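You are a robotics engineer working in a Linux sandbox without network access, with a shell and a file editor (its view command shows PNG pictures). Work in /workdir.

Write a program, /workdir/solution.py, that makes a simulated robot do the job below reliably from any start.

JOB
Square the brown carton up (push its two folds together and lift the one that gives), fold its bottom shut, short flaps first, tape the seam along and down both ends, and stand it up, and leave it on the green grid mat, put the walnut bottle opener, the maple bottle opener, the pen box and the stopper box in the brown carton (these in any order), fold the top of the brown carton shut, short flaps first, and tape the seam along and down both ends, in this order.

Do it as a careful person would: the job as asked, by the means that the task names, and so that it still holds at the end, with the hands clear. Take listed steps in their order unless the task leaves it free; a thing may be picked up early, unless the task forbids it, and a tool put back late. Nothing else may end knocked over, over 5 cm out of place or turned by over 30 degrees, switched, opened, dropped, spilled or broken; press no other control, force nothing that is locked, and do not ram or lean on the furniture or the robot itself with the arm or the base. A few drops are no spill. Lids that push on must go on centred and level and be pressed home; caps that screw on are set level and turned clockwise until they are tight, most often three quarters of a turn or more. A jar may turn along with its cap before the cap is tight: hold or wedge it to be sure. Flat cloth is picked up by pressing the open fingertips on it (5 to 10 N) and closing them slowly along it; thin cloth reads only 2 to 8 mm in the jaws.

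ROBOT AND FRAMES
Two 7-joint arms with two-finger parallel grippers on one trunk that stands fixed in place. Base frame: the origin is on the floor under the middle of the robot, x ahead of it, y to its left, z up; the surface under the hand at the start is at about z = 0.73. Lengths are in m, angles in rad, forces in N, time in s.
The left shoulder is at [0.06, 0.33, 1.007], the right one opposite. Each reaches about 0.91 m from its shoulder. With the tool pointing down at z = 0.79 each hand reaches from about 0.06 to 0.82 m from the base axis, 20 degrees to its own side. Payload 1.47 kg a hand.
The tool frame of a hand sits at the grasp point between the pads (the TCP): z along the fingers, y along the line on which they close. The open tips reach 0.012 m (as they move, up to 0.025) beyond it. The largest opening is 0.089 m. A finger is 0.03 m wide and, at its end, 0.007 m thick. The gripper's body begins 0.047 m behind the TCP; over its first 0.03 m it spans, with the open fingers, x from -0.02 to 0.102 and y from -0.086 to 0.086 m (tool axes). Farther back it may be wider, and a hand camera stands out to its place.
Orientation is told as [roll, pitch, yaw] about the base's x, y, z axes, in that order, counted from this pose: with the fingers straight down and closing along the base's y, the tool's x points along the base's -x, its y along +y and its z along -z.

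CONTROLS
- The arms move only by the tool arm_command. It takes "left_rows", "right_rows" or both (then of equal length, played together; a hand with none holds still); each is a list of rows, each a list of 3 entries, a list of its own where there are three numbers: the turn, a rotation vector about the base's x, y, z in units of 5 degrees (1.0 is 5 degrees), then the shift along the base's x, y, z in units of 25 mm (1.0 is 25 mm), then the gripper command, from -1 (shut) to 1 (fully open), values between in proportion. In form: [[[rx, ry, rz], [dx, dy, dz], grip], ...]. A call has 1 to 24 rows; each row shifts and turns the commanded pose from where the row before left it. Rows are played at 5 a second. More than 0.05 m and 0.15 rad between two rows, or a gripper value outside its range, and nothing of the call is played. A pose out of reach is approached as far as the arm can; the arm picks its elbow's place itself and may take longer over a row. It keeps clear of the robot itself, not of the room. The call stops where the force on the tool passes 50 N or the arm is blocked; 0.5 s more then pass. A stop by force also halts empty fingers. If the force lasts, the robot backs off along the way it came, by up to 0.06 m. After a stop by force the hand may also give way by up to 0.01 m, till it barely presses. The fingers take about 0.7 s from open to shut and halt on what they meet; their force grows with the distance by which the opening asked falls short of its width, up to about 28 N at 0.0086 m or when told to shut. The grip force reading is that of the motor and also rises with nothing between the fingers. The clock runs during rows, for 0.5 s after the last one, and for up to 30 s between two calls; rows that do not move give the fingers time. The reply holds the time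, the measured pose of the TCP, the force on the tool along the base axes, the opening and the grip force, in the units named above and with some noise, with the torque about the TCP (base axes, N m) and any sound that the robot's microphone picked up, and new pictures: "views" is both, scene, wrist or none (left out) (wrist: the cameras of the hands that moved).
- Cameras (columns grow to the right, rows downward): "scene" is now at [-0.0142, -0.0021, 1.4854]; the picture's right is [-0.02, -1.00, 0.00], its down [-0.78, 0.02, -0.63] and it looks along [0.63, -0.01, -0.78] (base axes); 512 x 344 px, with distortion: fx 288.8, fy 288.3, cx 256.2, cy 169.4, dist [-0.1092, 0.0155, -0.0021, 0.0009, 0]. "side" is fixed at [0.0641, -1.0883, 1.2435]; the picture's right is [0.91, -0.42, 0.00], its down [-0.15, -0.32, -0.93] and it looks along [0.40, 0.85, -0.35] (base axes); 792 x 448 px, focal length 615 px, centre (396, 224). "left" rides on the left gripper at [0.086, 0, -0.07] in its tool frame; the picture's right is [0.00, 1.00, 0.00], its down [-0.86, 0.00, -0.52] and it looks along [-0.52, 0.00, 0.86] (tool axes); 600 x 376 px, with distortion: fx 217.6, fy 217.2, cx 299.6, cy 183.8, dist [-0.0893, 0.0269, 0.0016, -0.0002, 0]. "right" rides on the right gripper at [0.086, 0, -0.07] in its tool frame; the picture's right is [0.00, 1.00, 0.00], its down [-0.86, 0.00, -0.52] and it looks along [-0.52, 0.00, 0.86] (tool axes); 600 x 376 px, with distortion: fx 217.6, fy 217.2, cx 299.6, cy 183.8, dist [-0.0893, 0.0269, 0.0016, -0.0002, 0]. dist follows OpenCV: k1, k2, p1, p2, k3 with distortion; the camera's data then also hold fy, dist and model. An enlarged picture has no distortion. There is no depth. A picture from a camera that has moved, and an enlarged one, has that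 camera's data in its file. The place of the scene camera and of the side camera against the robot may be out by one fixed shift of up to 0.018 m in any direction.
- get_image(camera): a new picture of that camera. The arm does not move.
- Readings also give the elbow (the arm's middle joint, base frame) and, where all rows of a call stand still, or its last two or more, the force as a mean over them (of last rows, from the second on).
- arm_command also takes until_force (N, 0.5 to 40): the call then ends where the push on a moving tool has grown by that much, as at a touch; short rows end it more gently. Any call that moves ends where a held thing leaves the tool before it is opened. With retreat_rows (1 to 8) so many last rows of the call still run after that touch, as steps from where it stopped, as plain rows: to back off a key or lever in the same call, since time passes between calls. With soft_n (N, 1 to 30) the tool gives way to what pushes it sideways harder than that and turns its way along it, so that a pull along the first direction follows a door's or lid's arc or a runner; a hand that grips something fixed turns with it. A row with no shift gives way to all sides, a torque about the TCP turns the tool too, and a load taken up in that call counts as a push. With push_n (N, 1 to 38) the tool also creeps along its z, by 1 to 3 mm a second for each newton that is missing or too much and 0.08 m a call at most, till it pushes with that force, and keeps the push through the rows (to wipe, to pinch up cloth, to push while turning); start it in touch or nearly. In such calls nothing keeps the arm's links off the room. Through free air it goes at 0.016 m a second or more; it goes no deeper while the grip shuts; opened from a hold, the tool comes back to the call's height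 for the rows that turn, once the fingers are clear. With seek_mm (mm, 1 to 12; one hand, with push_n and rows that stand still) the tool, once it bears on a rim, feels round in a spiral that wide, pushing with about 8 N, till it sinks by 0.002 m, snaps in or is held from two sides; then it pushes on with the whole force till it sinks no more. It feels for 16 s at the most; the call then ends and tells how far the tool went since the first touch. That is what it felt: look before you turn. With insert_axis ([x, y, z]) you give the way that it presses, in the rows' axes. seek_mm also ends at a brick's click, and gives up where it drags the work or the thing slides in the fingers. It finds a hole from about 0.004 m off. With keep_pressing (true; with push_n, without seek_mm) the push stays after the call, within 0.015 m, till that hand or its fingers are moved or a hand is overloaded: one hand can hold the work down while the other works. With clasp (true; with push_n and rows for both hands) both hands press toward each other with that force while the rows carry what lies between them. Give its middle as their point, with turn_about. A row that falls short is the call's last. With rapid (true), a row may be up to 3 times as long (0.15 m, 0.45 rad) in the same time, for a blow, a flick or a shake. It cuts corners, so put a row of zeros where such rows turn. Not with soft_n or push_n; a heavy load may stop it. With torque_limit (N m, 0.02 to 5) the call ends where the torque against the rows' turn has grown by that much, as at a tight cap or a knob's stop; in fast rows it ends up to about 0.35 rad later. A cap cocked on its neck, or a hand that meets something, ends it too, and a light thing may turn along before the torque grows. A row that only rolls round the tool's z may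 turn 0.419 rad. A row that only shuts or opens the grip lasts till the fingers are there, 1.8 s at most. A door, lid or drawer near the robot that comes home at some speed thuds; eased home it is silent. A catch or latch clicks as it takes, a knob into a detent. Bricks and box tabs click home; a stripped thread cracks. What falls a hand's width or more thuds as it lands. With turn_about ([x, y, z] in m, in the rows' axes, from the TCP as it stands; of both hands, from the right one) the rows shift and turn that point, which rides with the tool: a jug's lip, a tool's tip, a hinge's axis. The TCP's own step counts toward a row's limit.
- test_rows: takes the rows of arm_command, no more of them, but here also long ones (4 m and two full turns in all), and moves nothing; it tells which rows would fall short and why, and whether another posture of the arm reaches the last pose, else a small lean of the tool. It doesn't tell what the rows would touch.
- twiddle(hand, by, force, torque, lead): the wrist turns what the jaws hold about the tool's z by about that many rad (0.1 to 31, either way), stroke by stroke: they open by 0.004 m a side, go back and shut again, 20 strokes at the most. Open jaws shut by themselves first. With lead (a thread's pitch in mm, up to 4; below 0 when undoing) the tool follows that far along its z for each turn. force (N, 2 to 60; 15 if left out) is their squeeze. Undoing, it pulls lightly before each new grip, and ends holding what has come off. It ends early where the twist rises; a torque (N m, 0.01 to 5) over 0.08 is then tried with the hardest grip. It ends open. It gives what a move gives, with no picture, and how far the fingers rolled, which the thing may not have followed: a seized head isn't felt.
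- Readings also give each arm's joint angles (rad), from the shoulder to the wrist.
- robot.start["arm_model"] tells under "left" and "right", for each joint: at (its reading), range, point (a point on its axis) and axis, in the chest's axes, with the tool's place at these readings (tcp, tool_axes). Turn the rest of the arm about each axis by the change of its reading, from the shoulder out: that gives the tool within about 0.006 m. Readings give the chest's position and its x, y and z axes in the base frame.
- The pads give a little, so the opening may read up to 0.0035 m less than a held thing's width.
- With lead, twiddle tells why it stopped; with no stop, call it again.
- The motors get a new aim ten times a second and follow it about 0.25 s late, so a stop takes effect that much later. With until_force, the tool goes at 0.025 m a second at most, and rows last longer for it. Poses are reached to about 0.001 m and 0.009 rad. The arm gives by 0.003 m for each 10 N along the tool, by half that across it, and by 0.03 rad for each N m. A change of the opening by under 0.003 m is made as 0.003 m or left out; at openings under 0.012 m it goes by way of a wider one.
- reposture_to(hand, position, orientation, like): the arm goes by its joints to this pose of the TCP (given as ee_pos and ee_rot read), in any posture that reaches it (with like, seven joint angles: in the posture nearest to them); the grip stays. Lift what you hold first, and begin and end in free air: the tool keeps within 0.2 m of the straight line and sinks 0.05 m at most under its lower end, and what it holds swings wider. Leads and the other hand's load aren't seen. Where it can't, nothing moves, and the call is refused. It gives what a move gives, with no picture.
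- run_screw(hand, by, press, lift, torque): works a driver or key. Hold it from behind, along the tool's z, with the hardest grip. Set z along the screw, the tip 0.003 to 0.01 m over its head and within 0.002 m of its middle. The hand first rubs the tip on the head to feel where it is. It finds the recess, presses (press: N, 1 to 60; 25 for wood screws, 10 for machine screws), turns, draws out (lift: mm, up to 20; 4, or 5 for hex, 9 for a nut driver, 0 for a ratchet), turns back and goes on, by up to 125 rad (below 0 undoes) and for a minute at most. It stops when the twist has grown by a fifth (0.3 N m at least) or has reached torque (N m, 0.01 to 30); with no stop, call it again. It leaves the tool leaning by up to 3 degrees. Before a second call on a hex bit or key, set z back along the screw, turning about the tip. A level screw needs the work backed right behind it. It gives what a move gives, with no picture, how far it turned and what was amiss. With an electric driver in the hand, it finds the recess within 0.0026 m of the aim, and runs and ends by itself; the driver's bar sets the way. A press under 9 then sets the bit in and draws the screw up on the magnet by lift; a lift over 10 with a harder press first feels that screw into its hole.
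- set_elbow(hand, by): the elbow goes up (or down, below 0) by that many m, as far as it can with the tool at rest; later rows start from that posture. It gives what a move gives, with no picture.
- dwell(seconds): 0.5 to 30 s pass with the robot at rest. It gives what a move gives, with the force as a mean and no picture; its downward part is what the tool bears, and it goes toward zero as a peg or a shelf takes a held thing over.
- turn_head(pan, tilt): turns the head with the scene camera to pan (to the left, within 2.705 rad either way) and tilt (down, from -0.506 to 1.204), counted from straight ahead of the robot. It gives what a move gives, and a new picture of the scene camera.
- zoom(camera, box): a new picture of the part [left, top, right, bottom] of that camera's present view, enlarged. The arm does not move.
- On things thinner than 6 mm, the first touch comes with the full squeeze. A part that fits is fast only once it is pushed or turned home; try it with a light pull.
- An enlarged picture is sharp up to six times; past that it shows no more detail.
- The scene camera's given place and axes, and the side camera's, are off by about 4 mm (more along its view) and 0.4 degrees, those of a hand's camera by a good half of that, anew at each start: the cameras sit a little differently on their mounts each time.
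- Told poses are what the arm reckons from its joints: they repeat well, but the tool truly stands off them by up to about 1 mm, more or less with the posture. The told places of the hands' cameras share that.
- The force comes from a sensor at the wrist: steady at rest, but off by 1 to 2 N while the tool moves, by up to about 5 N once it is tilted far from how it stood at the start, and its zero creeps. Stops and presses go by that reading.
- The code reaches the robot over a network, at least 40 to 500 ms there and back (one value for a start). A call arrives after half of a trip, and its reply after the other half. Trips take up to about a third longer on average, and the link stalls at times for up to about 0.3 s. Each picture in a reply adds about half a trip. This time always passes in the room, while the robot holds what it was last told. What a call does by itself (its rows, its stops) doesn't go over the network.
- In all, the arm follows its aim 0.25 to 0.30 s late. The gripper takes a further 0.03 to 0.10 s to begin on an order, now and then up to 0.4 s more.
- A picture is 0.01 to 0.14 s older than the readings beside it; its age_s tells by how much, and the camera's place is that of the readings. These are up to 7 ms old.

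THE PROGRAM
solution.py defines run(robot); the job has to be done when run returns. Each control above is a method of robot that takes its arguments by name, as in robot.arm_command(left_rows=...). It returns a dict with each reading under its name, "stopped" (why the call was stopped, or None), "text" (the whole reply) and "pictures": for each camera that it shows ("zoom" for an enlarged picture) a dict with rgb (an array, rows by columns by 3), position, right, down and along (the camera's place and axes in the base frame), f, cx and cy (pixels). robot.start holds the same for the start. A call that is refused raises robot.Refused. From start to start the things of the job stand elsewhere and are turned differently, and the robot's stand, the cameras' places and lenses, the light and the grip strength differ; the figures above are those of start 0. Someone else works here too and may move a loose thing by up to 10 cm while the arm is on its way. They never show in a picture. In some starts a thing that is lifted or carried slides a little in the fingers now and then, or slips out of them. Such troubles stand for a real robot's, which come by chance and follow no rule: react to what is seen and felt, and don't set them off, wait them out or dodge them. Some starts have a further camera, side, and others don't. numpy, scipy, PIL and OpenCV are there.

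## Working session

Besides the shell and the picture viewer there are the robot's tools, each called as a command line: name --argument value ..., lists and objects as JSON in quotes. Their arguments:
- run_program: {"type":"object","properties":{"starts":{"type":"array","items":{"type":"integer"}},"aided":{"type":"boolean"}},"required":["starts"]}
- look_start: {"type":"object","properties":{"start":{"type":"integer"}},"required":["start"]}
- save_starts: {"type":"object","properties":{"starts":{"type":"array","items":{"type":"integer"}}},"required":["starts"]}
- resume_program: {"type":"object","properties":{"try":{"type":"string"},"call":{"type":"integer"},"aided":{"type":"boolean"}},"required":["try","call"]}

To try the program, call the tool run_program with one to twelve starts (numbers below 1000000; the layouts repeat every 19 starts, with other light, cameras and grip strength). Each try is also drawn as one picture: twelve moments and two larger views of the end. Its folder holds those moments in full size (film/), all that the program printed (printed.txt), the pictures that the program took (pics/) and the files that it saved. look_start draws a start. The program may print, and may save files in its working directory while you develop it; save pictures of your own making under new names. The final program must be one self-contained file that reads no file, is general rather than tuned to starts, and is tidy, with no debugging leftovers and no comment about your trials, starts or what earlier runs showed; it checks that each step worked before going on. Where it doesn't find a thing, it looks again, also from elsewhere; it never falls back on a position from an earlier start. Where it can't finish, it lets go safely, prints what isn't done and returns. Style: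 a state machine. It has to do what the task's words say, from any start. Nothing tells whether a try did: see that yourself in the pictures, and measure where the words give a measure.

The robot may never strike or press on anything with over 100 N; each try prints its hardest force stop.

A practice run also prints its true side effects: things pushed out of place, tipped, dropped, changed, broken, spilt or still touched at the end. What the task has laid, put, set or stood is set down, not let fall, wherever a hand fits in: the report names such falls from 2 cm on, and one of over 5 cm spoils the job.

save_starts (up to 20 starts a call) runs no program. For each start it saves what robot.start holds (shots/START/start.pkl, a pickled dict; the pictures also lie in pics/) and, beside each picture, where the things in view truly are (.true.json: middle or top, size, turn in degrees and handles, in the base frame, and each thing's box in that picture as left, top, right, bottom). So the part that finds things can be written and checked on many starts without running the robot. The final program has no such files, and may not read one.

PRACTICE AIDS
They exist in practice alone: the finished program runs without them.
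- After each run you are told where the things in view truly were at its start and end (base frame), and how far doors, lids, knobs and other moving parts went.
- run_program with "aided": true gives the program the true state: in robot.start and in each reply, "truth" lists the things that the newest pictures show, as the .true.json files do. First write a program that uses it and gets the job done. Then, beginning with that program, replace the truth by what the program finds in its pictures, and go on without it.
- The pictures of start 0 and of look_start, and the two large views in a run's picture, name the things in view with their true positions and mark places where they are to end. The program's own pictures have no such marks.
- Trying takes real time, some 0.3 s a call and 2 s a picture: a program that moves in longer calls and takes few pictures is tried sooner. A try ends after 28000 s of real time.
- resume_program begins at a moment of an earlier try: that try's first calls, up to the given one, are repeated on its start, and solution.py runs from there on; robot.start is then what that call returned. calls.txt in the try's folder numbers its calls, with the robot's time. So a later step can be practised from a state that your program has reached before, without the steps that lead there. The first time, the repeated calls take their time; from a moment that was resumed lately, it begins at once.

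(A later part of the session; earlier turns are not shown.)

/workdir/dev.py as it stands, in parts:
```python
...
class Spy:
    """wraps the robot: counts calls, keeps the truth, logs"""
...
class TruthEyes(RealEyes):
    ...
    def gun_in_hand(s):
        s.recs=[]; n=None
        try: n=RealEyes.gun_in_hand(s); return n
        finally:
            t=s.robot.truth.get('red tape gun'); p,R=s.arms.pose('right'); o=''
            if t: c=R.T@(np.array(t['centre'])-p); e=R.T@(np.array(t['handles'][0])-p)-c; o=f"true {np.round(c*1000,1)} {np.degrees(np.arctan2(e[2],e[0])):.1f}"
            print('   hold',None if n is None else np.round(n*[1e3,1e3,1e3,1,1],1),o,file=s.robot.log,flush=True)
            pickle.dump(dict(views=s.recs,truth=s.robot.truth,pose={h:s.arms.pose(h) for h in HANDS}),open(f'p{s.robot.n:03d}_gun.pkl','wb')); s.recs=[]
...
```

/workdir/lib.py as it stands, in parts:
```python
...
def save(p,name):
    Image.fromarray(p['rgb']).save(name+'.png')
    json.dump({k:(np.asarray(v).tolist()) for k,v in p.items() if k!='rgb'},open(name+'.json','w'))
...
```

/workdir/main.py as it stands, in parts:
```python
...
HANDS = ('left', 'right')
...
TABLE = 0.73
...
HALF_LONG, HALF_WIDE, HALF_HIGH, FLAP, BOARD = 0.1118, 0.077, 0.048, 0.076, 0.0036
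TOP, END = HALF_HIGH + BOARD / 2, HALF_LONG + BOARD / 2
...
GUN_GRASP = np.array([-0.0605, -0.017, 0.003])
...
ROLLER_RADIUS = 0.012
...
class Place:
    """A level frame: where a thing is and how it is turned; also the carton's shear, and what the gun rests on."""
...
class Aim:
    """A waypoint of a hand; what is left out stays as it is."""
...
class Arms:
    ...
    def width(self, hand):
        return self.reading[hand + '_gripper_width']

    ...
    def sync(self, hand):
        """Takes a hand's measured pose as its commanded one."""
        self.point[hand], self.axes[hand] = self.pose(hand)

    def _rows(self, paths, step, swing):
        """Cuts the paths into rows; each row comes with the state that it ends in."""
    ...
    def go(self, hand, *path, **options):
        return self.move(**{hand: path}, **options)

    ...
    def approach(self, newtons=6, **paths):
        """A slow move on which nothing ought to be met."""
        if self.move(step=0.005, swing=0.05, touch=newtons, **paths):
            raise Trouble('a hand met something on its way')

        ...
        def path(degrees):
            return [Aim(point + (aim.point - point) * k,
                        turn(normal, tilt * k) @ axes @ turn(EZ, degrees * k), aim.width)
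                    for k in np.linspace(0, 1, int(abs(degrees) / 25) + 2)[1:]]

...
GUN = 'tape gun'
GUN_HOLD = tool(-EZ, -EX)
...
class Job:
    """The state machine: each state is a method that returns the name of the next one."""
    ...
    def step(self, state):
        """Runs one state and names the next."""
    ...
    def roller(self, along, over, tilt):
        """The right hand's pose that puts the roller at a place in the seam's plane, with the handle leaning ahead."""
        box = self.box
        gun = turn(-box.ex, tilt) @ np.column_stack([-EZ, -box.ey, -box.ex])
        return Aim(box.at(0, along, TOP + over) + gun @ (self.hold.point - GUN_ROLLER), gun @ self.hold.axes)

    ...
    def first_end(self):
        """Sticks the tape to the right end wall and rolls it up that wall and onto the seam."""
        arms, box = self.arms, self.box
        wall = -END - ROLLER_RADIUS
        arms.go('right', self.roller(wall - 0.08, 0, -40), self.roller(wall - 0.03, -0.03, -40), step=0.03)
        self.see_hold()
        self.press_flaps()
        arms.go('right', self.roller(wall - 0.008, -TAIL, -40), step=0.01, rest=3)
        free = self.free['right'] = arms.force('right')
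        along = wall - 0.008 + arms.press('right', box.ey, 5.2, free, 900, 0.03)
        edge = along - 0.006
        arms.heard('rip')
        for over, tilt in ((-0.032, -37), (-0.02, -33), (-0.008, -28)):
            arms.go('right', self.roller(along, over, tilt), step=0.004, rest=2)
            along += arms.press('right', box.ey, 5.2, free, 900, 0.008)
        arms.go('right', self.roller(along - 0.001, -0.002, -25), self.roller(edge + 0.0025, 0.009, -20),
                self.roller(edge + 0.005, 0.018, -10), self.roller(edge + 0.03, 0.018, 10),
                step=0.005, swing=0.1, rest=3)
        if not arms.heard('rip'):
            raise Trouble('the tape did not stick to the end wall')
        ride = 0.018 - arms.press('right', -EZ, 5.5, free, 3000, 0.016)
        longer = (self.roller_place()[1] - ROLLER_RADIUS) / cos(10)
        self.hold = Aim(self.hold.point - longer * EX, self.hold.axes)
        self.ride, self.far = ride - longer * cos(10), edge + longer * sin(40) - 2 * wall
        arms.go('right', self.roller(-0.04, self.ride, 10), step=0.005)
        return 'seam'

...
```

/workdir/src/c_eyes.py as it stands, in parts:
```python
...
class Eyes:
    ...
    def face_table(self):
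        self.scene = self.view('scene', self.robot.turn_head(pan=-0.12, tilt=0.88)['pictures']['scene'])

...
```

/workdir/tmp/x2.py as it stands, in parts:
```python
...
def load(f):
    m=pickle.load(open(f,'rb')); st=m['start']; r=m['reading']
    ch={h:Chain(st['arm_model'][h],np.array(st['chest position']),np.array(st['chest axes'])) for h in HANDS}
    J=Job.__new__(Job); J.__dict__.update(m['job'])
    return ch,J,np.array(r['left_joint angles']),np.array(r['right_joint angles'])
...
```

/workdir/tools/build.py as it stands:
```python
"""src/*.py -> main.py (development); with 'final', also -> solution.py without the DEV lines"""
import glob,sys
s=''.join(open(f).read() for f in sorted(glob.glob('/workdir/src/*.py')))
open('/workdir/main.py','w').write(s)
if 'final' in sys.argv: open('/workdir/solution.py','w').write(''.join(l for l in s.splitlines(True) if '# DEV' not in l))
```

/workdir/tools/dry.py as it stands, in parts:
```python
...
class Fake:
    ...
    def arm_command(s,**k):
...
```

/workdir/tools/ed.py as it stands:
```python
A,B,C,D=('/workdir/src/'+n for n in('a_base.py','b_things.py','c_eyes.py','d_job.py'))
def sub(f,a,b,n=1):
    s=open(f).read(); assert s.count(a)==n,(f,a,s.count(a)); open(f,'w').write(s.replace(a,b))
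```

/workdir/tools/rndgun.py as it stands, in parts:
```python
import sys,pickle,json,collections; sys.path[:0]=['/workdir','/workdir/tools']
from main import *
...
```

View /workdir/tmp/e107a.png

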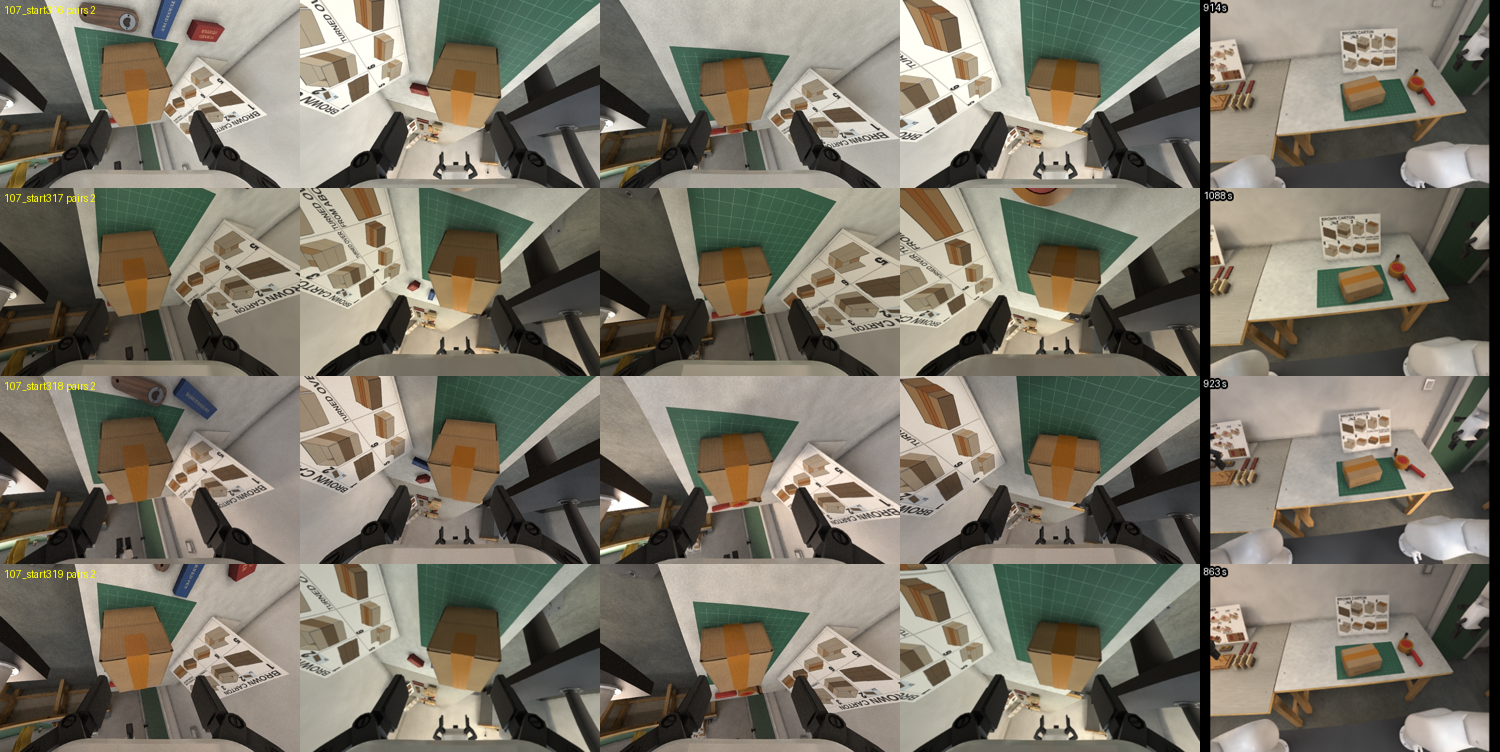

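View /workdir/tmp/e107b.png

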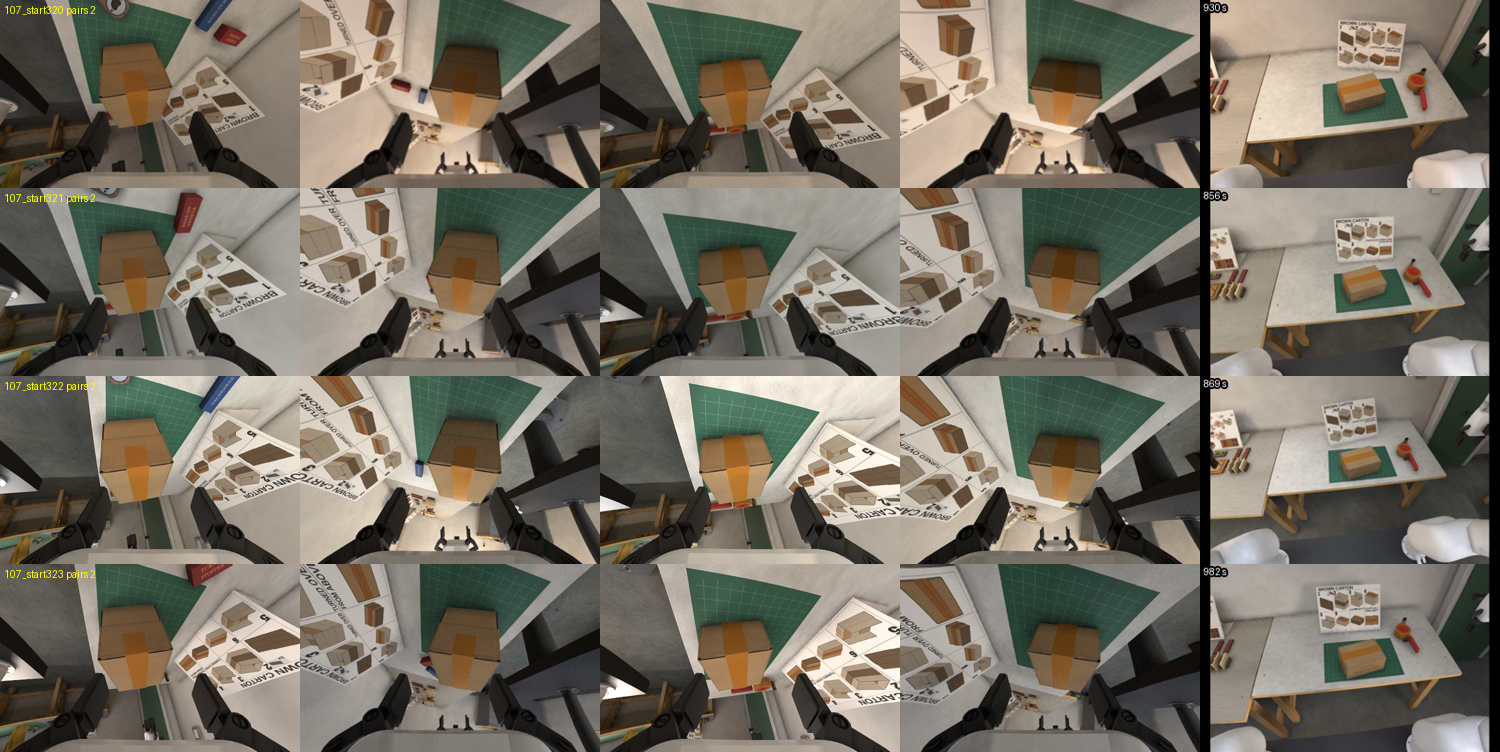

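View /workdir/tmp/e107c.png

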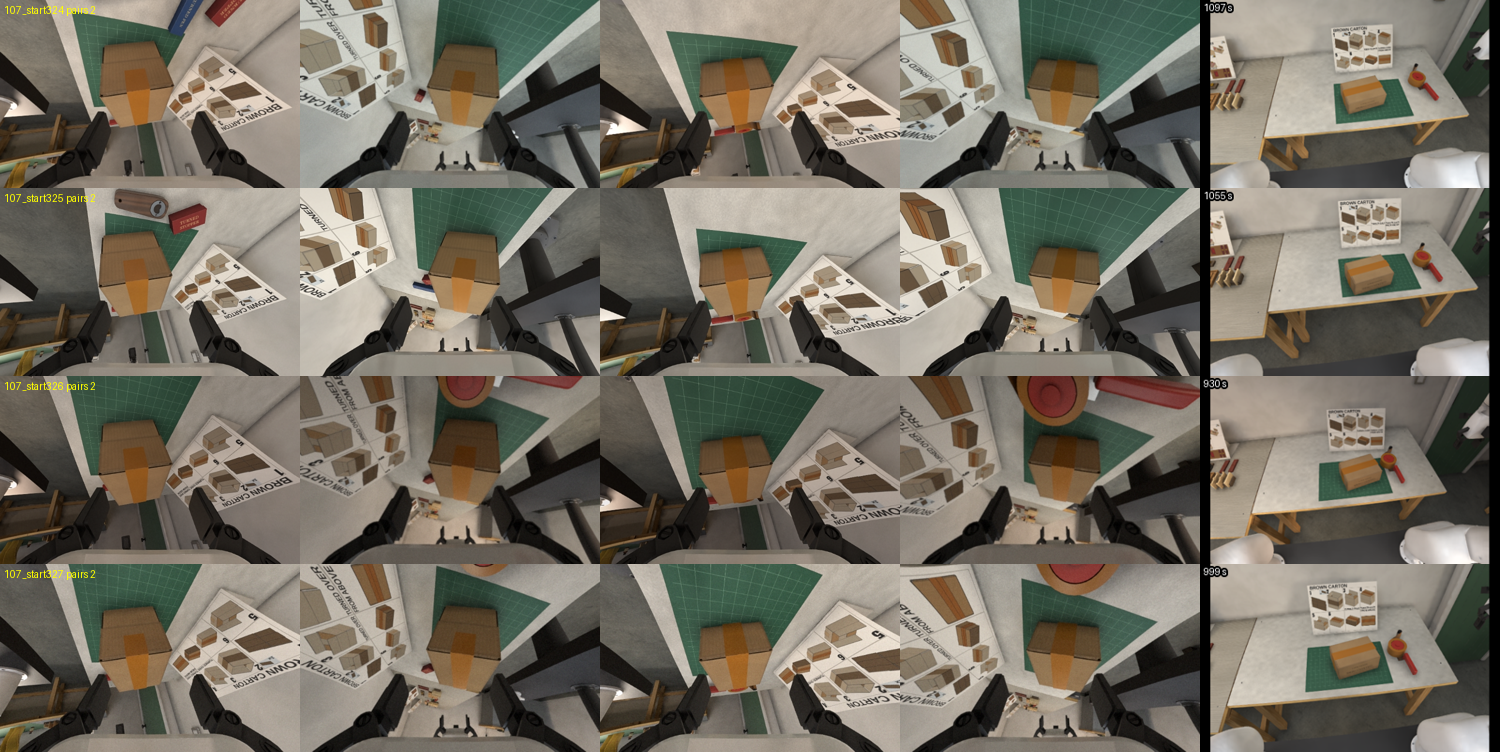

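```bash
cd /workdir && ls runs/107_start327/pics/*.png | xargs -n1 basename | tr '\n' ' '; echo; sed -n 305,365p runs/107_start327/calls.txt | tr '\n' ';'; ls runs/107_start327/film
```

```text
000_left.png 000_right.png 000_scene.png 000_side.png 002_left.png 003_right.png 006_left.png 009_right.png 013_scene.png 014_zoom.png 015_zoom.png 016_zoom.png 017_zoom.png 018_zoom.png 020_zoom.png 021_zoom.png 025_left.png 049_zoom.png 063_zoom.png 075_zoom.png 097_zoom.png 105_right.png 110_right.png 116_right.png 118_right.png 175_right.png 178_zoom.png 181_left.png 184_right.png 186_zoom.png 203_zoom.png 205_zoom.png 207_left.png 211_zoom.png 214_left.png 220_zoom.png 231_zoom.png 234_left.png 238_left.png 245_zoom.png 257_zoom.png 259_left.png 263_left.png 269_zoom.png 280_zoom.png 282_left.png 287_left.png 293_zoom.png 304_zoom.png 306_left.png 309_zoom.png 327_zoom.png 335_right.png 339_right.png 345_right.png 357_right.png 361_right.png 375_right.png 379_right.png 383_right.png 389_right.png 391_right.png 450_right.png 452_zoom.png 455_left.png 458_right.png 
305 771.4 s arm_command;306 774.3 s arm_command;307 775.9 s arm_command;308 777.3 s arm_command;309 777.6 s get_image;310 781.0 s arm_command;311 782.4 s reposture_to;312 783.5 s arm_command;313 783.8 s get_image;314 788.1 s arm_command;315 791.3 s arm_command;316 793.5 s arm_command;317 795.3 s arm_command;318 797.5 s arm_command;319 799.3 s reposture_to;320 801.6 s arm_command;321 805.8 s arm_command;322 807.1 s arm_command;323 809.1 s arm_command;324 810.7 s arm_command;325 812.1 s arm_command;326 812.4 s get_image;327 816.5 s arm_command;328 817.9 s reposture_to;329 819.2 s arm_command;330 819.4 s get_image;331 823.6 s arm_command;332 826.8 s arm_command;333 829.0 s arm_command;334 829.3 s get_image;335 833.5 s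 arm_command;336 839.1 s arm_command;337 841.0 s arm_command;338 843.9 s reposture_to;339 844.2 s get_image;340 847.3 s arm_command;341 847.6 s get_image;342 849.2 s arm_command;343 850.5 s arm_command;344 851.9 s arm_command;345 853.9 s arm_command;346 855.3 s arm_command;347 856.7 s arm_command;348 858.1 s arm_command;349 859.5 s arm_command;350 861.9 s arm_command;351 864.5 s arm_command;352 865.9 s arm_command;353 867.2 s arm_command;354 869.8 s arm_command;355 875.6 s arm_command;356 879.6 s arm_command;357 881.0 s arm_command;358 882.4 s arm_command;359 883.7 s arm_command;360 885.1 s arm_command;361 886.5 s arm_command;362 889.5 s arm_command;363 891.5 s arm_command;364 892.7 s arm_command;365 895.6 s arm_command;00_0s.png
01_38s.png
02_78s.png
03_109s.png
04_162s.png
05_238s.png
06_333s.png
07_462s.png
08_636s.png
09_747s.png
10_880s.png
11_999s.png
```

```bash
cd /workdir && sed -n 280,345p runs/107_start327/calls.txt | tr '\n' ';'; echo; sed -n 1,80p dev.py | cut -c1-200
```

```text
280 702.7 s arm_command;281 703.0 s zoom;282 708.8 s arm_command;283 713.6 s arm_command;284 715.0 s arm_command;285 717.5 s arm_command;286 723.2 s reposture_to;287 724.9 s arm_command;288 725.1 s get_image;289 729.2 s arm_command;290 732.4 s arm_command;291 734.6 s arm_command;292 734.8 s get_image;293 739.2 s arm_command;294 744.8 s arm_command;295 746.8 s arm_command;296 749.6 s reposture_to;297 749.9 s get_image;298 753.4 s arm_command;299 754.9 s arm_command;300 758.5 s arm_command;301 761.0 s reposture_to;302 763.2 s reposture_to;303 765.7 s arm_command;304 769.9 s arm_command;305 771.4 s arm_command;306 774.3 s arm_command;307 775.9 s arm_command;308 777.3 s arm_command;309 777.6 s get_image;310 781.0 s arm_command;311 782.4 s reposture_to;312 783.5 s arm_command;313 783.8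 s get_image;314 788.1 s arm_command;315 791.3 s arm_command;316 793.5 s arm_command;317 795.3 s arm_command;318 797.5 s arm_command;319 799.3 s reposture_to;320 801.6 s arm_command;321 805.8 s arm_command;322 807.1 s arm_command;323 809.1 s arm_command;324 810.7 s arm_command;325 812.1 s arm_command;326 812.4 s get_image;327 816.5 s arm_command;328 817.9 s reposture_to;329 819.2 s arm_command;330 819.4 s get_image;331 823.6 s arm_command;332 826.8 s arm_command;333 829.0 s arm_command;334 829.3 s get_image;335 833.5 s arm_command;336 839.1 s arm_command;337 841.0 s arm_command;338 843.9 s reposture_to;339 844.2 s get_image;340 847.3 s arm_command;341 847.6 s get_image;342 849.2 s arm_command;343 850.5 s arm_command;344 851.9 s arm_command;345 853.9 s arm_command;
"""development harness: logging, truth, state save/restore"""
import sys,os,pickle,json,time,traceback; sys.path.insert(0,'/workdir')
import numpy as np, main as M, lib
from main import *
M.Place.rest='plate'
np.set_printoptions(precision=4,suppress=True,linewidth=220)
CAMS=pickle.load(open('/workdir/shots/0/start.pkl','rb'))
LO,HI=np.array(CAMS['arm_model']['left']['range']).T
SHOWQ=False
class Spy:
    """wraps the robot: counts calls, keeps the truth, logs"""
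    def __init__(s,robot,n0=0):
        s._r=robot; s.start=robot.start; s.Refused=robot.Refused; s.n=n0; s.truth={}; s.seen=set(); s.last=robot.start; s.note(robot.start); s.showq=SHOWQ; s.at={}; s.job=None; s.goods=True; s.prev=No
    def note(s,r):
        if r.get('truth'): s.seen={t['name'] for t in r['truth']}
        for t in r.get('truth') or []: s.truth[t['name']]=t
        if 'left_ee_pos' in r: s.last=r
    def moved(s):
        """loose things that changed place, and the place of held things in the hand"""
        o=''; job=s.job
        for n in(*GOODS,'red tape gun','green grid mat'):
            if n not in s.seen: continue
            t=s.truth[n]; p=np.array(t.get('centre',t.get('top'))); hand=None
            for h,(name,_) in (job.arms.loads.items() if job else()):
                if name in n: hand=h
            if hand:
                R=Rotation.from_euler('xyz',s.last[hand+'_ee_rot']).as_matrix()@HAND_DOWN; p=R.T@(p-s.last[hand+'_ee_pos'])
            k=(hand,p,t['yaw']); old=s.at.get(n)
            if old is None or old[0]!=hand or np.linalg.norm(old[1]-p)>(0.003 if hand else 0.005) or (not hand and abs((old[2]-k[2]+90)%180-90)>4):
                s.at[n]=k
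                if old: o+=f" [{n.split()[-2] if 'gun' in n else n[:3]} {'in' if hand else 'at'} {np.round(p*1000).astype(int).tolist()}{'' if hand else ' y%.0f t%s'%(t['yaw'],t.get('tilt'))}]"
        return o
    def rol(s):
        J=s.job; t=s.truth.get('red tape gun')
        if not(J and J.hold and 'right' in J.arms.loads and getattr(J,'now','') in('first_end','down_end')): return ''
        old=J.arms.reading; J.arms.reading=s.last; a=J.roller_place(); p,R=J.arms.pose('right'); J.arms.reading=old; o=f' rol {a[0]*1e3:.1f} {a[1]*1e3:.1f} {a[2]:.0f}'
        if 'red tape gun' in s.seen:
            c=np.array(t['centre']); z=-R[:,2]; e=c-np.array(t['handles'][0]); e=unit(e); z=unit(z-e*(z@e)); x=turn(z,-np.degrees(np.arctan2(0.0173,0.0933)))@e; y=np.cross(z,x)
            q=J.box.local(c+0.1432*x-0.051*y); o+=f' true {q[1]*1e3:.1f} {(q[2]-TOP)*1e3:.1f} x{q[0]*1e3:.1f}'
        return o
    def ang(s):
        T=s.truth
        if 'brown carton' not in T: return ''
        a=' '.join(''.join(w[0] for w in n.split()[2:])[:2]+'%d'%t['now']+('' if n in s.seen else '?') for n,t in sorted(T.items()) if 'now' in t and t['now'] and not n.endswith(('back wall','right wa
        if s.goods and T['brown carton']['centre'][2]<0.79 and 'pen box' in T:
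            c=T['brown carton']; B=Place(*c['centre'],c['yaw']+90)
            for n in GOODS:
                d=B.axes.T@(np.array(T[n]['centre'])-B.at(-0.077,0,-0.05))
                if abs(d[0])<0.08 and abs(d[1])<0.12 and n in s.seen: a+=f" {n[:3]}{np.round(d*1000).astype(int).tolist()}/{(T[n]['yaw']-B.yaw+45)%90-45:.0f}/{T[n].get('tilt')}"
        c=T['brown carton']; a+=' c%s y%s t%s'%(c['centre'],c['yaw'],c['tilt']); k=a.replace('?',''); same=k==getattr(s,'prev',None); s.prev=k; return '' if same else a
    def __getattr__(s,name):
        f=getattr(s._r,name)
        def call(**k):
            s.n+=1
            try: r=f(**k)
            except s.Refused as e:
                print(s.n,name,'REFUSED',e,file=s.log,flush=True); raise
            s.note(r)
            if name in('arm_command','reposture_to','set_elbow'):
                fr=sys._getframe(1)
                while fr.f_back and not isinstance(fr.f_locals.get('self'),M.Job) and fr.f_code.co_filename.endswith('main.py'): fr=fr.f_back
                o=f"{s.n} {fr.f_code.co_name}:{fr.f_lineno} t{r['clock']:.0f}"
                for h in HANDS:
                    if not(h+'_rows' in k or k.get('hand')==h):
                        if np.linalg.norm(r[h+'_ft_force'])>3: o+=f" {h[0]}{np.linalg.norm(r[h+'_ft_force']):.0f}N"
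                    else:
                        q=np.array(r[h+'_joint angles']); m=np.minimum(q-LO,HI-q)
                        o+=f" {h[0].upper()}{np.round(r[h+'_ee_pos'],3).tolist()} F{np.round(r[h+'_ft_force'],1).tolist()} w{r[h+'_gripper_width']*1000:.0f}".replace(', ',' ')
                        if m.min()<0.25: o+=f' !J{m.argmin()+1}={q[m.argmin()]:.2f}'
                        if (name=='reposture_to' and k.get('hand')==h) or (s.showq and h+'_rows' in k): o+=(' q'+str(np.round(q,1).tolist())+' e'+str(np.round(r[h+'_elbow'],2).tolist())).replace(', ',
                ex=[l[:260] if 'reach' in l else l[:90] for l in r['text'].split('\n') if l and not l.startswith(('clock','left_','right_','chest','head','left joints','right joints','stops so far'))]
                print(o+s.rol(),s.ang()+s.moved(),*ex,file=s.log,flush=True)
            return r
        return call
def tplace(t,flip=False):
    yaw=t['yaw']+(90 if t['size'][1]>t['size'][0] else 0)
    return Place(*t['centre'],yaw)
def true_place(T,name):
    try:
        if name in GOODS: return tplace(T[name])
```

```bash
cd /workdir && cat > solution.py <<'E'
import sys; sys.path[:0]=['/workdir','/workdir/tmp']
from dev import *
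import pickle
def run(robot):
    st=dict(robot.start); S=pickle.load(open('/workdir/shots/0/start.pkl','rb'))
    if 'arm_model' not in st: robot.start.update({k:S[k] for k in('arm_model',)})
    r=robot.dwell(seconds=0.5)
    def show(r):
        for h in HANDS: print(h,np.round(r[h+'_ee_pos'],3),'F',r[h+'_ft_force'],'q',r[h+'_joint angles'],'e',r[h+'_elbow'])
    show(r)
    robot.get_image(camera='scene'); robot.get_image(camera='side')
    J=Job(robot); J.arms.reading=r
    for h in HANDS: J.arms.sync(h)
    J.arms.opening['right']=0
    J.box=Place(0.542,-0.099,TABLE+HALF_HIGH+0.002,13); J.hold=Aim(GUN_GRASP,GUN_HOLD)
    wall=-END-ROLLER_RADIUS
    rows=J.arms._rows({'right':[J.roller(wall-0.08,0,-40),J.roller(wall-0.03,-0.03,-40)]},0.03,0.12)['right']
    print(len(rows))
    for i,(row,state) in enumerate(rows):
        r=robot.arm_command(right_rows=[row]); print(i+1,r['stopped']); show(r)
        if r['stopped'] or np.linalg.norm(r['left_ft_force'])>35: break
    robot.get_image(camera='scene'); robot.get_image(camera='side'); robot.get_image(camera='right'); robot.get_image(camera='left')
E
```

```text
(no output)
```

resume_program --try "107_start327" --call 297 --aided true

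```text
start 327: the program ran to its end; ended at 765 s after 18 calls; force stops 0; side effects: carton back top is still touched; carton front top is still touched; tape gun is still touched; picture: runs/108_start327/film.png
truly, at the start (base frame, m): brown carton middle [0.538, 0.015, 0.732], turned -90.0 degrees; green grid mat top [0.538, -0.06, 0.73], turned -90.0 degrees; walnut bottle opener middle [0.473, 0.205, 0.741], turned -90.0 degrees; brown carton inside top [0.496, 0.015, 0.808], turned -90.0 degrees; maple bottle opener middle [0.433, 0.366, 0.741], turned -88.0 degrees; pen box middle [0.603, 0.255, 0.743], turned -180.0 degrees; stopper box middle [0.693, 0.27, 0.749], turned -122.0 degrees; brown carton back bottom flap middle [0.452, -0.135, 0.741], turned to 0.0 degrees (shut 90.0, open 0.0); brown carton front bottom flap middle [0.452, 0.015, 0.732], turned to 0.0 degrees (shut 90.0, open 0.0); brown carton left bottom flap middle [0.456, 0.05, 0.738], turned to 0.0 degrees (shut 90.0, open 0.0); brown carton back wall middle [0.538, -0.135, 0.741], turned to 178.0 degrees (shut 90.0, open 0.0); brown carton right bottom flap middle [0.456, -0.17, 0.734], turned to -0.0 degrees (shut 90.0, open 0.0); brown carton left wall middle [0.538, 0.05, 0.738], turned to 2.0 degrees (shut 90.0, open 0.0); brown carton right wall middle [0.538, -0.17, 0.734], turned to 2.0 degrees (shut 90.0, open 0.0); brown carton back top flap middle [0.624, -0.135, 0.741], turned to 0.0 degrees (shut 90.0, open 0.0); brown carton front top flap middle [0.624, 0.015, 0.732], turned to 0.0 degrees (shut 90.0, open 0.0)
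truly, at the end (base frame, m): brown carton middle [0.613, -0.064, 0.78], turned -78.0 degrees; pen box middle [0.531, -0.109, 0.794], turned -162.0 degrees; brown carton left top flap middle [0.523, -0.008, 0.824], turned to 90.0 degrees (shut 90.0, open 0.0); brown carton front top flap middle [0.576, -0.072, 0.828], turned to 90.3 degrees (shut 90.0, open 0.0); brown carton back top flap middle [0.5, -0.089, 0.828], turned to 90.3 degrees (shut 90.0, open 0.0); brown carton left wall middle [0.515, 0.029, 0.78], turned to 89.8 degrees (shut 90.0, open 0.0); brown carton back wall middle [0.463, -0.097, 0.78], turned to 90.2 degrees (shut 90.0, open 0.0); brown carton right top flap middle [0.554, -0.152, 0.824], turned to 90.0 degrees (shut 90.0, open 0.0); red tape gun middle [0.592, -0.33, 0.818], turned 106.0 degrees; brown carton right wall middle [0.562, -0.19, 0.78], turned to 89.8 degrees (shut 90.0, open 0.0); carton leaflet middle [0.887, -0.08, 0.863], turned -90.0 degrees
truly, parts that move: brown carton back bottom flap turns from 90 (shut) to 0 (open) degrees: 0 at the start, -13.5 to 90.3 on the way, 90 at the end; brown carton front bottom flap turns from 90 (shut) to 0 (open) degrees: 0 at the start, 0 to 90.3 on the way, 90 at the end; brown carton left bottom flap turns from 90 (shut) to 0 (open) degrees: 0 at the start, -0.1 to 91.3 on the way, 89.7 at the end; brown carton back wall turns from 90 (shut) to 0 (open) degrees: 178 at the start, 45.9 to 178 on the way, 90.2 at the end; brown carton right bottom flap turns from 90 (shut) to 0 (open) degrees: -0 at the start, -0.6 to 91.3 on the way, 89.7 at the end; brown carton left wall turns from 90 (shut) to 0 (open) degrees: 2 at the start, 2 to 134.1 on the way, 89.8 at the end; brown carton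 right wall turns from 90 (shut) to 0 (open) degrees: 2 at the start, 2 to 134.1 on the way, 89.8 at the end; brown carton back top flap turns from 90 (shut) to 0 (open) degrees: 0 at the start, -1.8 to 90.3 on the way, 90.3 at the end
6] F [0.3, -0.6, -4.2] q [-0.276, 0.435, -0.162, 2.365, -0.152, -0.939, 1.271] e [0.2221, -0.384, 1.2508]
3 None
left [ 0.526 -0.025  0.856] F [-0.4, 0.8, 15.0] q [-0.648, 0.946, 1.197, 2.136, -0.904, 0.272, -0.326] e [0.2879, 0.441, 1.163]
right [ 0.632 -0.537  0.957] F [0.6, -0.6, -5.0] q [-0.297, 0.469, -0.164, 2.368, -0.248, -1.044, 1.246] e [0.228, -0.3899, 1.2453]
4 None
left [ 0.526 -0.025  0.856] F [-0.2, 0.4, 14.8] q [-0.648, 0.946, 1.197, 2.136, -0.904, 0.272, -0.326] e [0.2879, 0.441, 1.163]
right [ 0.63  -0.523  0.958] F [0.2, -0.8, -4.6] q [-0.307, 0.51, -0.171, 2.365, -0.323, -1.15, 1.203] e [0.2361, -0.395, 1.2379]
5 None
left [ 0.526 -0.025  0.856] F [-0.2, 0.8, 15.1] q [-0.648, 0.946, 1.197, 2.136, -0.904, 0.272, -0.326] e [0.2879, 0.441, 1.163]
right [ 0.628 -0.509  0.96 ] F [0.3, -1.0, -4.5] q [-0.314, 0.546, -0.178, 2.353, -0.396, -1.237, 1.152] e [0.244, -0.3999, 1.23]
6 None
left [ 0.526 -0.025  0.856] F [-0.5, 0.9, 15.0] q [-0.648, 0.946, 1.197, 2.136, -0.904, 0.272, -0.326] e [0.2879, 0.441, 1.163]
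right [ 0.626 -0.495  0.96 ] F [0.4, -0.9, -4.4] q [-0.323, 0.583, -0.187, 2.334, -0.482, -1.312, 1.108] e [0.2499, -0.4039, 1.2229]
7 None
left [ 0.526 -0.025  0.856] F [-0.9, 1.5, 15.7] q [-0.646, 0.946, 1.197, 2.136, -0.904, 0.272, -0.326] e [0.2879, 0.441, 1.163]
right [ 0.624 -0.48   0.961] F [0.3, -0.7, -4.2] q [-0.33, 0.625, -0.197, 2.3, -0.565, -1.386, 1.058] e [0.2579, -0.409, 1.215]
8 None
left [ 0.526 -0.025  0.856] F [-0.4, 0.8, 14.9] q [-0.646, 0.946, 1.197, 2.136, -0.904, 0.272, -0.326] e [0.2879, 0.441, 1.163]
right [ 0.622 -0.465  0.962] F [0.2, -0.3, -4.7] q [-0.33, 0.653, -0.209, 2.272, -0.651, -1.436, 1.009] e [0.263, -0.4111, 1.209]
9 None
left [ 0.526 -0.025  0.856] F [-0.2, 0.7, 14.8] q [-0.646, 0.946, 1.197, 2.136, -0.904, 0.272, -0.326] e [0.2879, 0.441, 1.163]
right [ 0.619 -0.452  0.963] F [-0.1, -0.9, -4.6] q [-0.33, 0.684, -0.222, 2.236, -0.726, -1.489, 0.956] e [0.269, -0.4139, 1.2021]
10 None
left [ 0.526 -0.024  0.856] F [-0.3, 0.7, 14.5] q [-0.648, 0.946, 1.197, 2.136, -0.902, 0.274, -0.326] e [0.2879, 0.441, 1.163]
right [ 0.614 -0.429  0.949] F [0.4, -2.8, -1.2] q [-0.297, 0.703, -0.19, 2.288, -0.663, -1.524, 0.894] e [0.276, -0.406, 1.1969]
11 None
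left [ 0.528 -0.02   0.855] F [-0.3, 8.0, 15.1] q [-0.654, 0.941, 1.197, 2.138, -0.902, 0.279, -0.326] e [0.2869, 0.442, 1.1641]
right [ 0.61  -0.413  0.946] F [4.3, -13.8, 14.8] q [-0.243, 0.724, -0.182, 2.32, -0.576, -1.581, 0.846] e [0.2842, -0.395, 1.192]
```

```bash
cd /workdir && cp tmp/final_107.py solution.py && head -12 runs/108_start327/printed.txt | cut -c1-220; ls runs/108_start327/pics; python3 - <<'E'
from PIL import Image
import glob
p=sorted(glob.glob('/workdir/runs/108_start327/pics/*.png'))
s=[x for x in p if 'side' in x][-2:]+[x for x in p if 'right' in x][-1:]+['/workdir/runs/107_start327/pics/345_right.png','/workdir/runs/107_start327/pics/339_right.png','/workdir/runs/107_start327/pics/389_right.png']
print(s)
M=Image.new('RGB',(1584,448+330))
for i,x in enumerate(s[:2]): M.paste(Image.open(x).convert('RGB'),(792*i,0))
for i,x in enumerate(s[2:]): M.paste(Image.open(x).convert('RGB').resize((396,248)),(396*i,448))
M.save('/workdir/tmp/m.png')
E
```

```text
left [ 0.526 -0.025  0.856] F [-0.3, 0.8, 15.0] q [-0.648, 0.946, 1.197, 2.136, -0.904, 0.272, -0.325] e [0.2879, 0.441, 1.163]
right [ 0.639 -0.58   0.955] F [0.2, -1.0, -4.5] q [-0.211, 0.379, -0.182, 2.318, 0.063, -0.696, 1.288] e [0.2108, -0.372, 1.2601]
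11
1 None
left [ 0.526 -0.025  0.856] F [0.1, 0.6, 14.8] q [-0.648, 0.946, 1.197, 2.136, -0.904, 0.272, -0.326] e [0.2879, 0.441, 1.163]
right [ 0.637 -0.565  0.956] F [0.5, -0.8, -4.4] q [-0.243, 0.405, -0.168, 2.347, -0.042, -0.826, 1.279] e [0.2159, -0.378, 1.2562]
2 None
left [ 0.526 -0.025  0.856] F [-0.4, 1.0, 15.2] q [-0.648, 0.946, 1.197, 2.136, -0.904, 0.272, -0.326] e [0.2879, 0.441, 1.163]
right [ 0.634 -0.551  0.956] F [0.3, -0.6, -4.2] q [-0.276, 0.435, -0.162, 2.365, -0.152, -0.939, 1.271] e [0.2221, -0.384, 1.2508]
3 None
left [ 0.526 -0.025  0.856] F [-0.4, 0.8, 15.0] q [-0.648, 0.946, 1.197, 2.136, -0.904, 0.272, -0.326] e [0.2879, 0.441, 1.163]
right [ 0.632 -0.537  0.957] F [0.6, -0.6, -5.0] q [-0.297, 0.469, -0.164, 2.368, -0.248, -1.044, 1.246] e [0.228, -0.3899, 1.2453]
347_right.json
347_right.png
349_scene.json
349_scene.png
350_side.json
350_side.png
362_scene.json
362_scene.png
363_side.json
363_side.png
364_right.json
364_right.png
365_left.json
365_left.png
['/workdir/runs/108_start327/pics/350_side.png', '/workdir/runs/108_start327/pics/363_side.png', '/workdir/runs/108_start327/pics/364_right.png', '/workdir/runs/107_start327/pics/345_right.png', '/workdir/runs/107_start327/pics/339_right.png', '/workdir/runs/107_start327/pics/389_right.png']
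```

View /workdir/tmp/m.png

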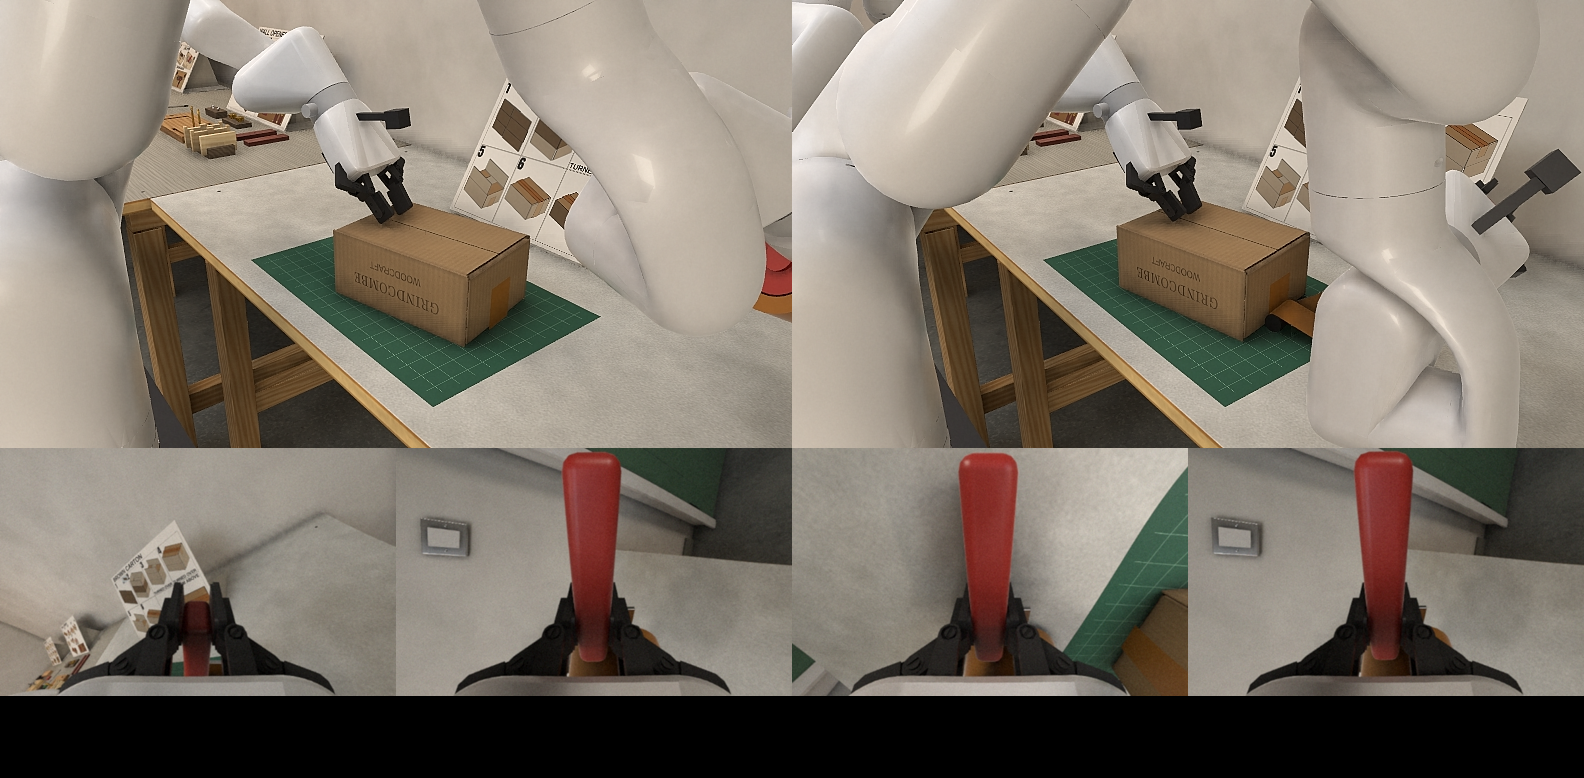

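```bash
cd /workdir && tools/py - <<'E'
import sys; sys.path.insert(0,'/workdir/tools')
from ed import *
sub(D,"""        arms.go('right', self.roller(wall - 0.08, 0, -40), self.roller(wall - 0.03, -0.03, -40), step=0.03)
""","""        arms.go('right', self.roller(wall - 0.08, 0, -40), step=0.03)
        arms.approach(8, right=[self.roller(wall - 0.03, -0.03, -40)])
""")
E
python3 tools/build.py && cat > solution.py <<'E'
import sys; sys.path[:0]=['/workdir','/workdir/tmp']
from dev import *
import pickle
def run(robot):
    S=pickle.load(open('/workdir/shots/0/start.pkl','rb'))
    if 'arm_model' not in robot.start: robot.start.update({k:S[k] for k in('arm_model',)})
    spy=Spy(robot,297); spy.log=open('log.txt','w')
    J=Job(spy); spy.job=J
    J.arms.opening['right']=0; J.arms.loads['right']=(GUN,J.arms.width('right'))
    J.mat=Place(0.538,-0.06,TABLE,0)
    J.work=J.box=Place(0.542,-0.099,TABLE+HALF_HIGH+0.002,13); J.hold=Aim(GUN_GRASP,GUN_HOLD)
    J.upright=True; J.waiting=[]; J.holding_flaps=True; J.gun=J.gun_home=Place(0.562,-0.373,0.759,5); J.free['left']=np.zeros(3)
    J.eyes.white={'right':np.zeros(2)}
    J.eyes.face_table()
    J.first_seen=J.eyes.gun_in_hand()
    state='first_end'
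    for i in range(14):
        print(spy.n,state,flush=True); J.now=state; state=J.step(state)
        if state in('seam','stop'): break
E
grep -n "s.log" dev.py | head -5 | cut -c1-160
```

```text
13:        s._r=robot; s.start=robot.start; s.Refused=robot.Refused; s.n=n0; s.truth={}; s.seen=set(); s.last=robot.start; s.note(robot.start); s.showq=SHOWQ; s
57:                print(s.n,name,'REFUSED',e,file=s.log,flush=True); raise
72:                print(o+s.rol(),s.ang()+s.moved(),*ex,file=s.log,flush=True)
```

resume_program --try "107_start327" --call 297 --aided true

```text
start 327: the program crashed; ended at 755 s after 3 calls; force stops 0; side effects: carton back top is still touched; carton front top is still touched; tape gun is still touched; picture: runs/109_start327/film.png
truly, at the start (base frame, m): brown carton middle [0.538, 0.015, 0.732], turned -90.0 degrees; green grid mat top [0.538, -0.06, 0.73], turned -90.0 degrees; walnut bottle opener middle [0.473, 0.205, 0.741], turned -90.0 degrees; brown carton inside top [0.496, 0.015, 0.808], turned -90.0 degrees; maple bottle opener middle [0.433, 0.366, 0.741], turned -88.0 degrees; pen box middle [0.603, 0.255, 0.743], turned -180.0 degrees; stopper box middle [0.693, 0.27, 0.749], turned -122.0 degrees; brown carton back bottom flap middle [0.452, -0.135, 0.741], turned to 0.0 degrees (shut 90.0, open 0.0); brown carton front bottom flap middle [0.452, 0.015, 0.732], turned to 0.0 degrees (shut 90.0, open 0.0); brown carton left bottom flap middle [0.456, 0.05, 0.738], turned to 0.0 degrees (shut 90.0, open 0.0); brown carton back wall middle [0.538, -0.135, 0.741], turned to 178.0 degrees (shut 90.0, open 0.0); brown carton right bottom flap middle [0.456, -0.17, 0.734], turned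 to -0.0 degrees (shut 90.0, open 0.0); brown carton left wall middle [0.538, 0.05, 0.738], turned to 2.0 degrees (shut 90.0, open 0.0); brown carton right wall middle [0.538, -0.17, 0.734], turned to 2.0 degrees (shut 90.0, open 0.0); brown carton back top flap middle [0.624, -0.135, 0.741], turned to 0.0 degrees (shut 90.0, open 0.0); brown carton front top flap middle [0.624, 0.015, 0.732], turned to 0.0 degrees (shut 90.0, open 0.0)
truly, at the end (base frame, m): brown carton middle [0.616, -0.082, 0.78], turned -77.0 degrees; pen box middle [0.534, -0.127, 0.794], turned -161.0 degrees; brown carton left top flap middle [0.525, -0.028, 0.824], turned to 90.0 degrees (shut 90.0, open 0.0); brown carton left wall middle [0.516, 0.01, 0.78], turned to 89.8 degrees (shut 90.0, open 0.0); red tape gun middle [0.617, -0.428, 0.905], turned 103.0 degrees; brown carton front top flap middle [0.579, -0.09, 0.828], turned to 90.3 degrees (shut 90.0, open 0.0); brown carton back top flap middle [0.504, -0.108, 0.828], turned to 90.3 degrees (shut 90.0, open 0.0); brown carton back wall middle [0.466, -0.117, 0.78], turned to 90.2 degrees (shut 90.0, open 0.0); brown carton right top flap middle [0.558, -0.171, 0.824], turned to 90.0 degrees (shut 90.0, open 0.0); brown carton right wall middle [0.566, -0.208, 0.78], turned to 89.8 degrees (shut 90.0, open 0.0); carton leaflet middle [0.887, -0.08, 0.863], turned -90.0 degrees
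truly, parts that move: brown carton back bottom flap turns from 90 (shut) to 0 (open) degrees: 0 at the start, 0 to 0 on the way, 0 at the end; brown carton front bottom flap turns from 90 (shut) to 0 (open) degrees: 0 at the start, 0 to 0 on the way, 0 at the end; brown carton left bottom flap turns from 90 (shut) to 0 (open) degrees: 0 at the start, 0 to 0 on the way, 0 at the end; brown carton back wall turns from 90 (shut) to 0 (open) degrees: 178 at the start, 90.2 to 178 on the way, 90.2 at the end; brown carton right bottom flap turns from 90 (shut) to 0 (open) degrees: -0 at the start, -0 to -0 on the way, -0 at the end; brown carton left wall turns from 90 (shut) to 0 (open) degrees: 2 at the start, 2 to 89.8 on the way, 89.8 at the end; brown carton right wall turns from 90 (shut) to 0 (open) degrees: 2 at the start, 2 to 89.8 on the way, 89.8 at the end; brown carton back top flap turns from 90 (shut) to 0 (open) degrees: 0 at the start, 0 to 90.3 on the way, 90.3 at the end
299 first_end
Traceback (most recent call last):
  File "solution.py", line 18, in run
    print(spy.n,state,flush=True); J.now=state; state=J.step(state)
                                                      ~~~~~~^^^^^^^
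  File "/workdir/main.py", line 970, in step
    return getattr(self, state)()
           ~~~~~~~~~~~~~~~~~~~~^^
  File "/workdir/main.py", line 1544, in first_end
    arms.go('right', self.roller(wall - 0.08, 0, -40), step=0.03)
    ~~~~~~~^^^^^^^^^^^^^^^^^^^^^^^^^^^^^^^^^^^^^^^^^^^^^^^^^^^^^^
  File "/workdir/main.py", line 316, in go
    return self.move(**{hand: path}, **options)
           ~~~~~~~~~^^^^^^^^^^^^^^^^^^^^^^^^^^^
  File "/workdir/main.py", line 278, in move
    self.reading = self.robot.arm_command(
                   ~~~~~~~~~~~~~~~~~~~~~~^
  File "/workdir/dev.py", line 72, in call
    print(o+s.rol(),s.ang()+s.moved(),*ex,file=s.log,flush=True)
                    ~~~~~^^
  File "/workdir/dev.py", line 48, in ang
    d=B.axes.T@(np.array(T[n]['centre'])-B.at(-0.077,0,-0.05))
                         ~^^^
KeyError: 'maple bottle opener'
```

```bash
cd /workdir && sed -i "s/spy=Spy(robot,297);/spy=Spy(robot,297); spy.goods=False;/" solution.py && grep -n "goods=False" solution.py
```

```text
7:    spy=Spy(robot,297); spy.goods=False; spy.log=open('log.txt','w')
```

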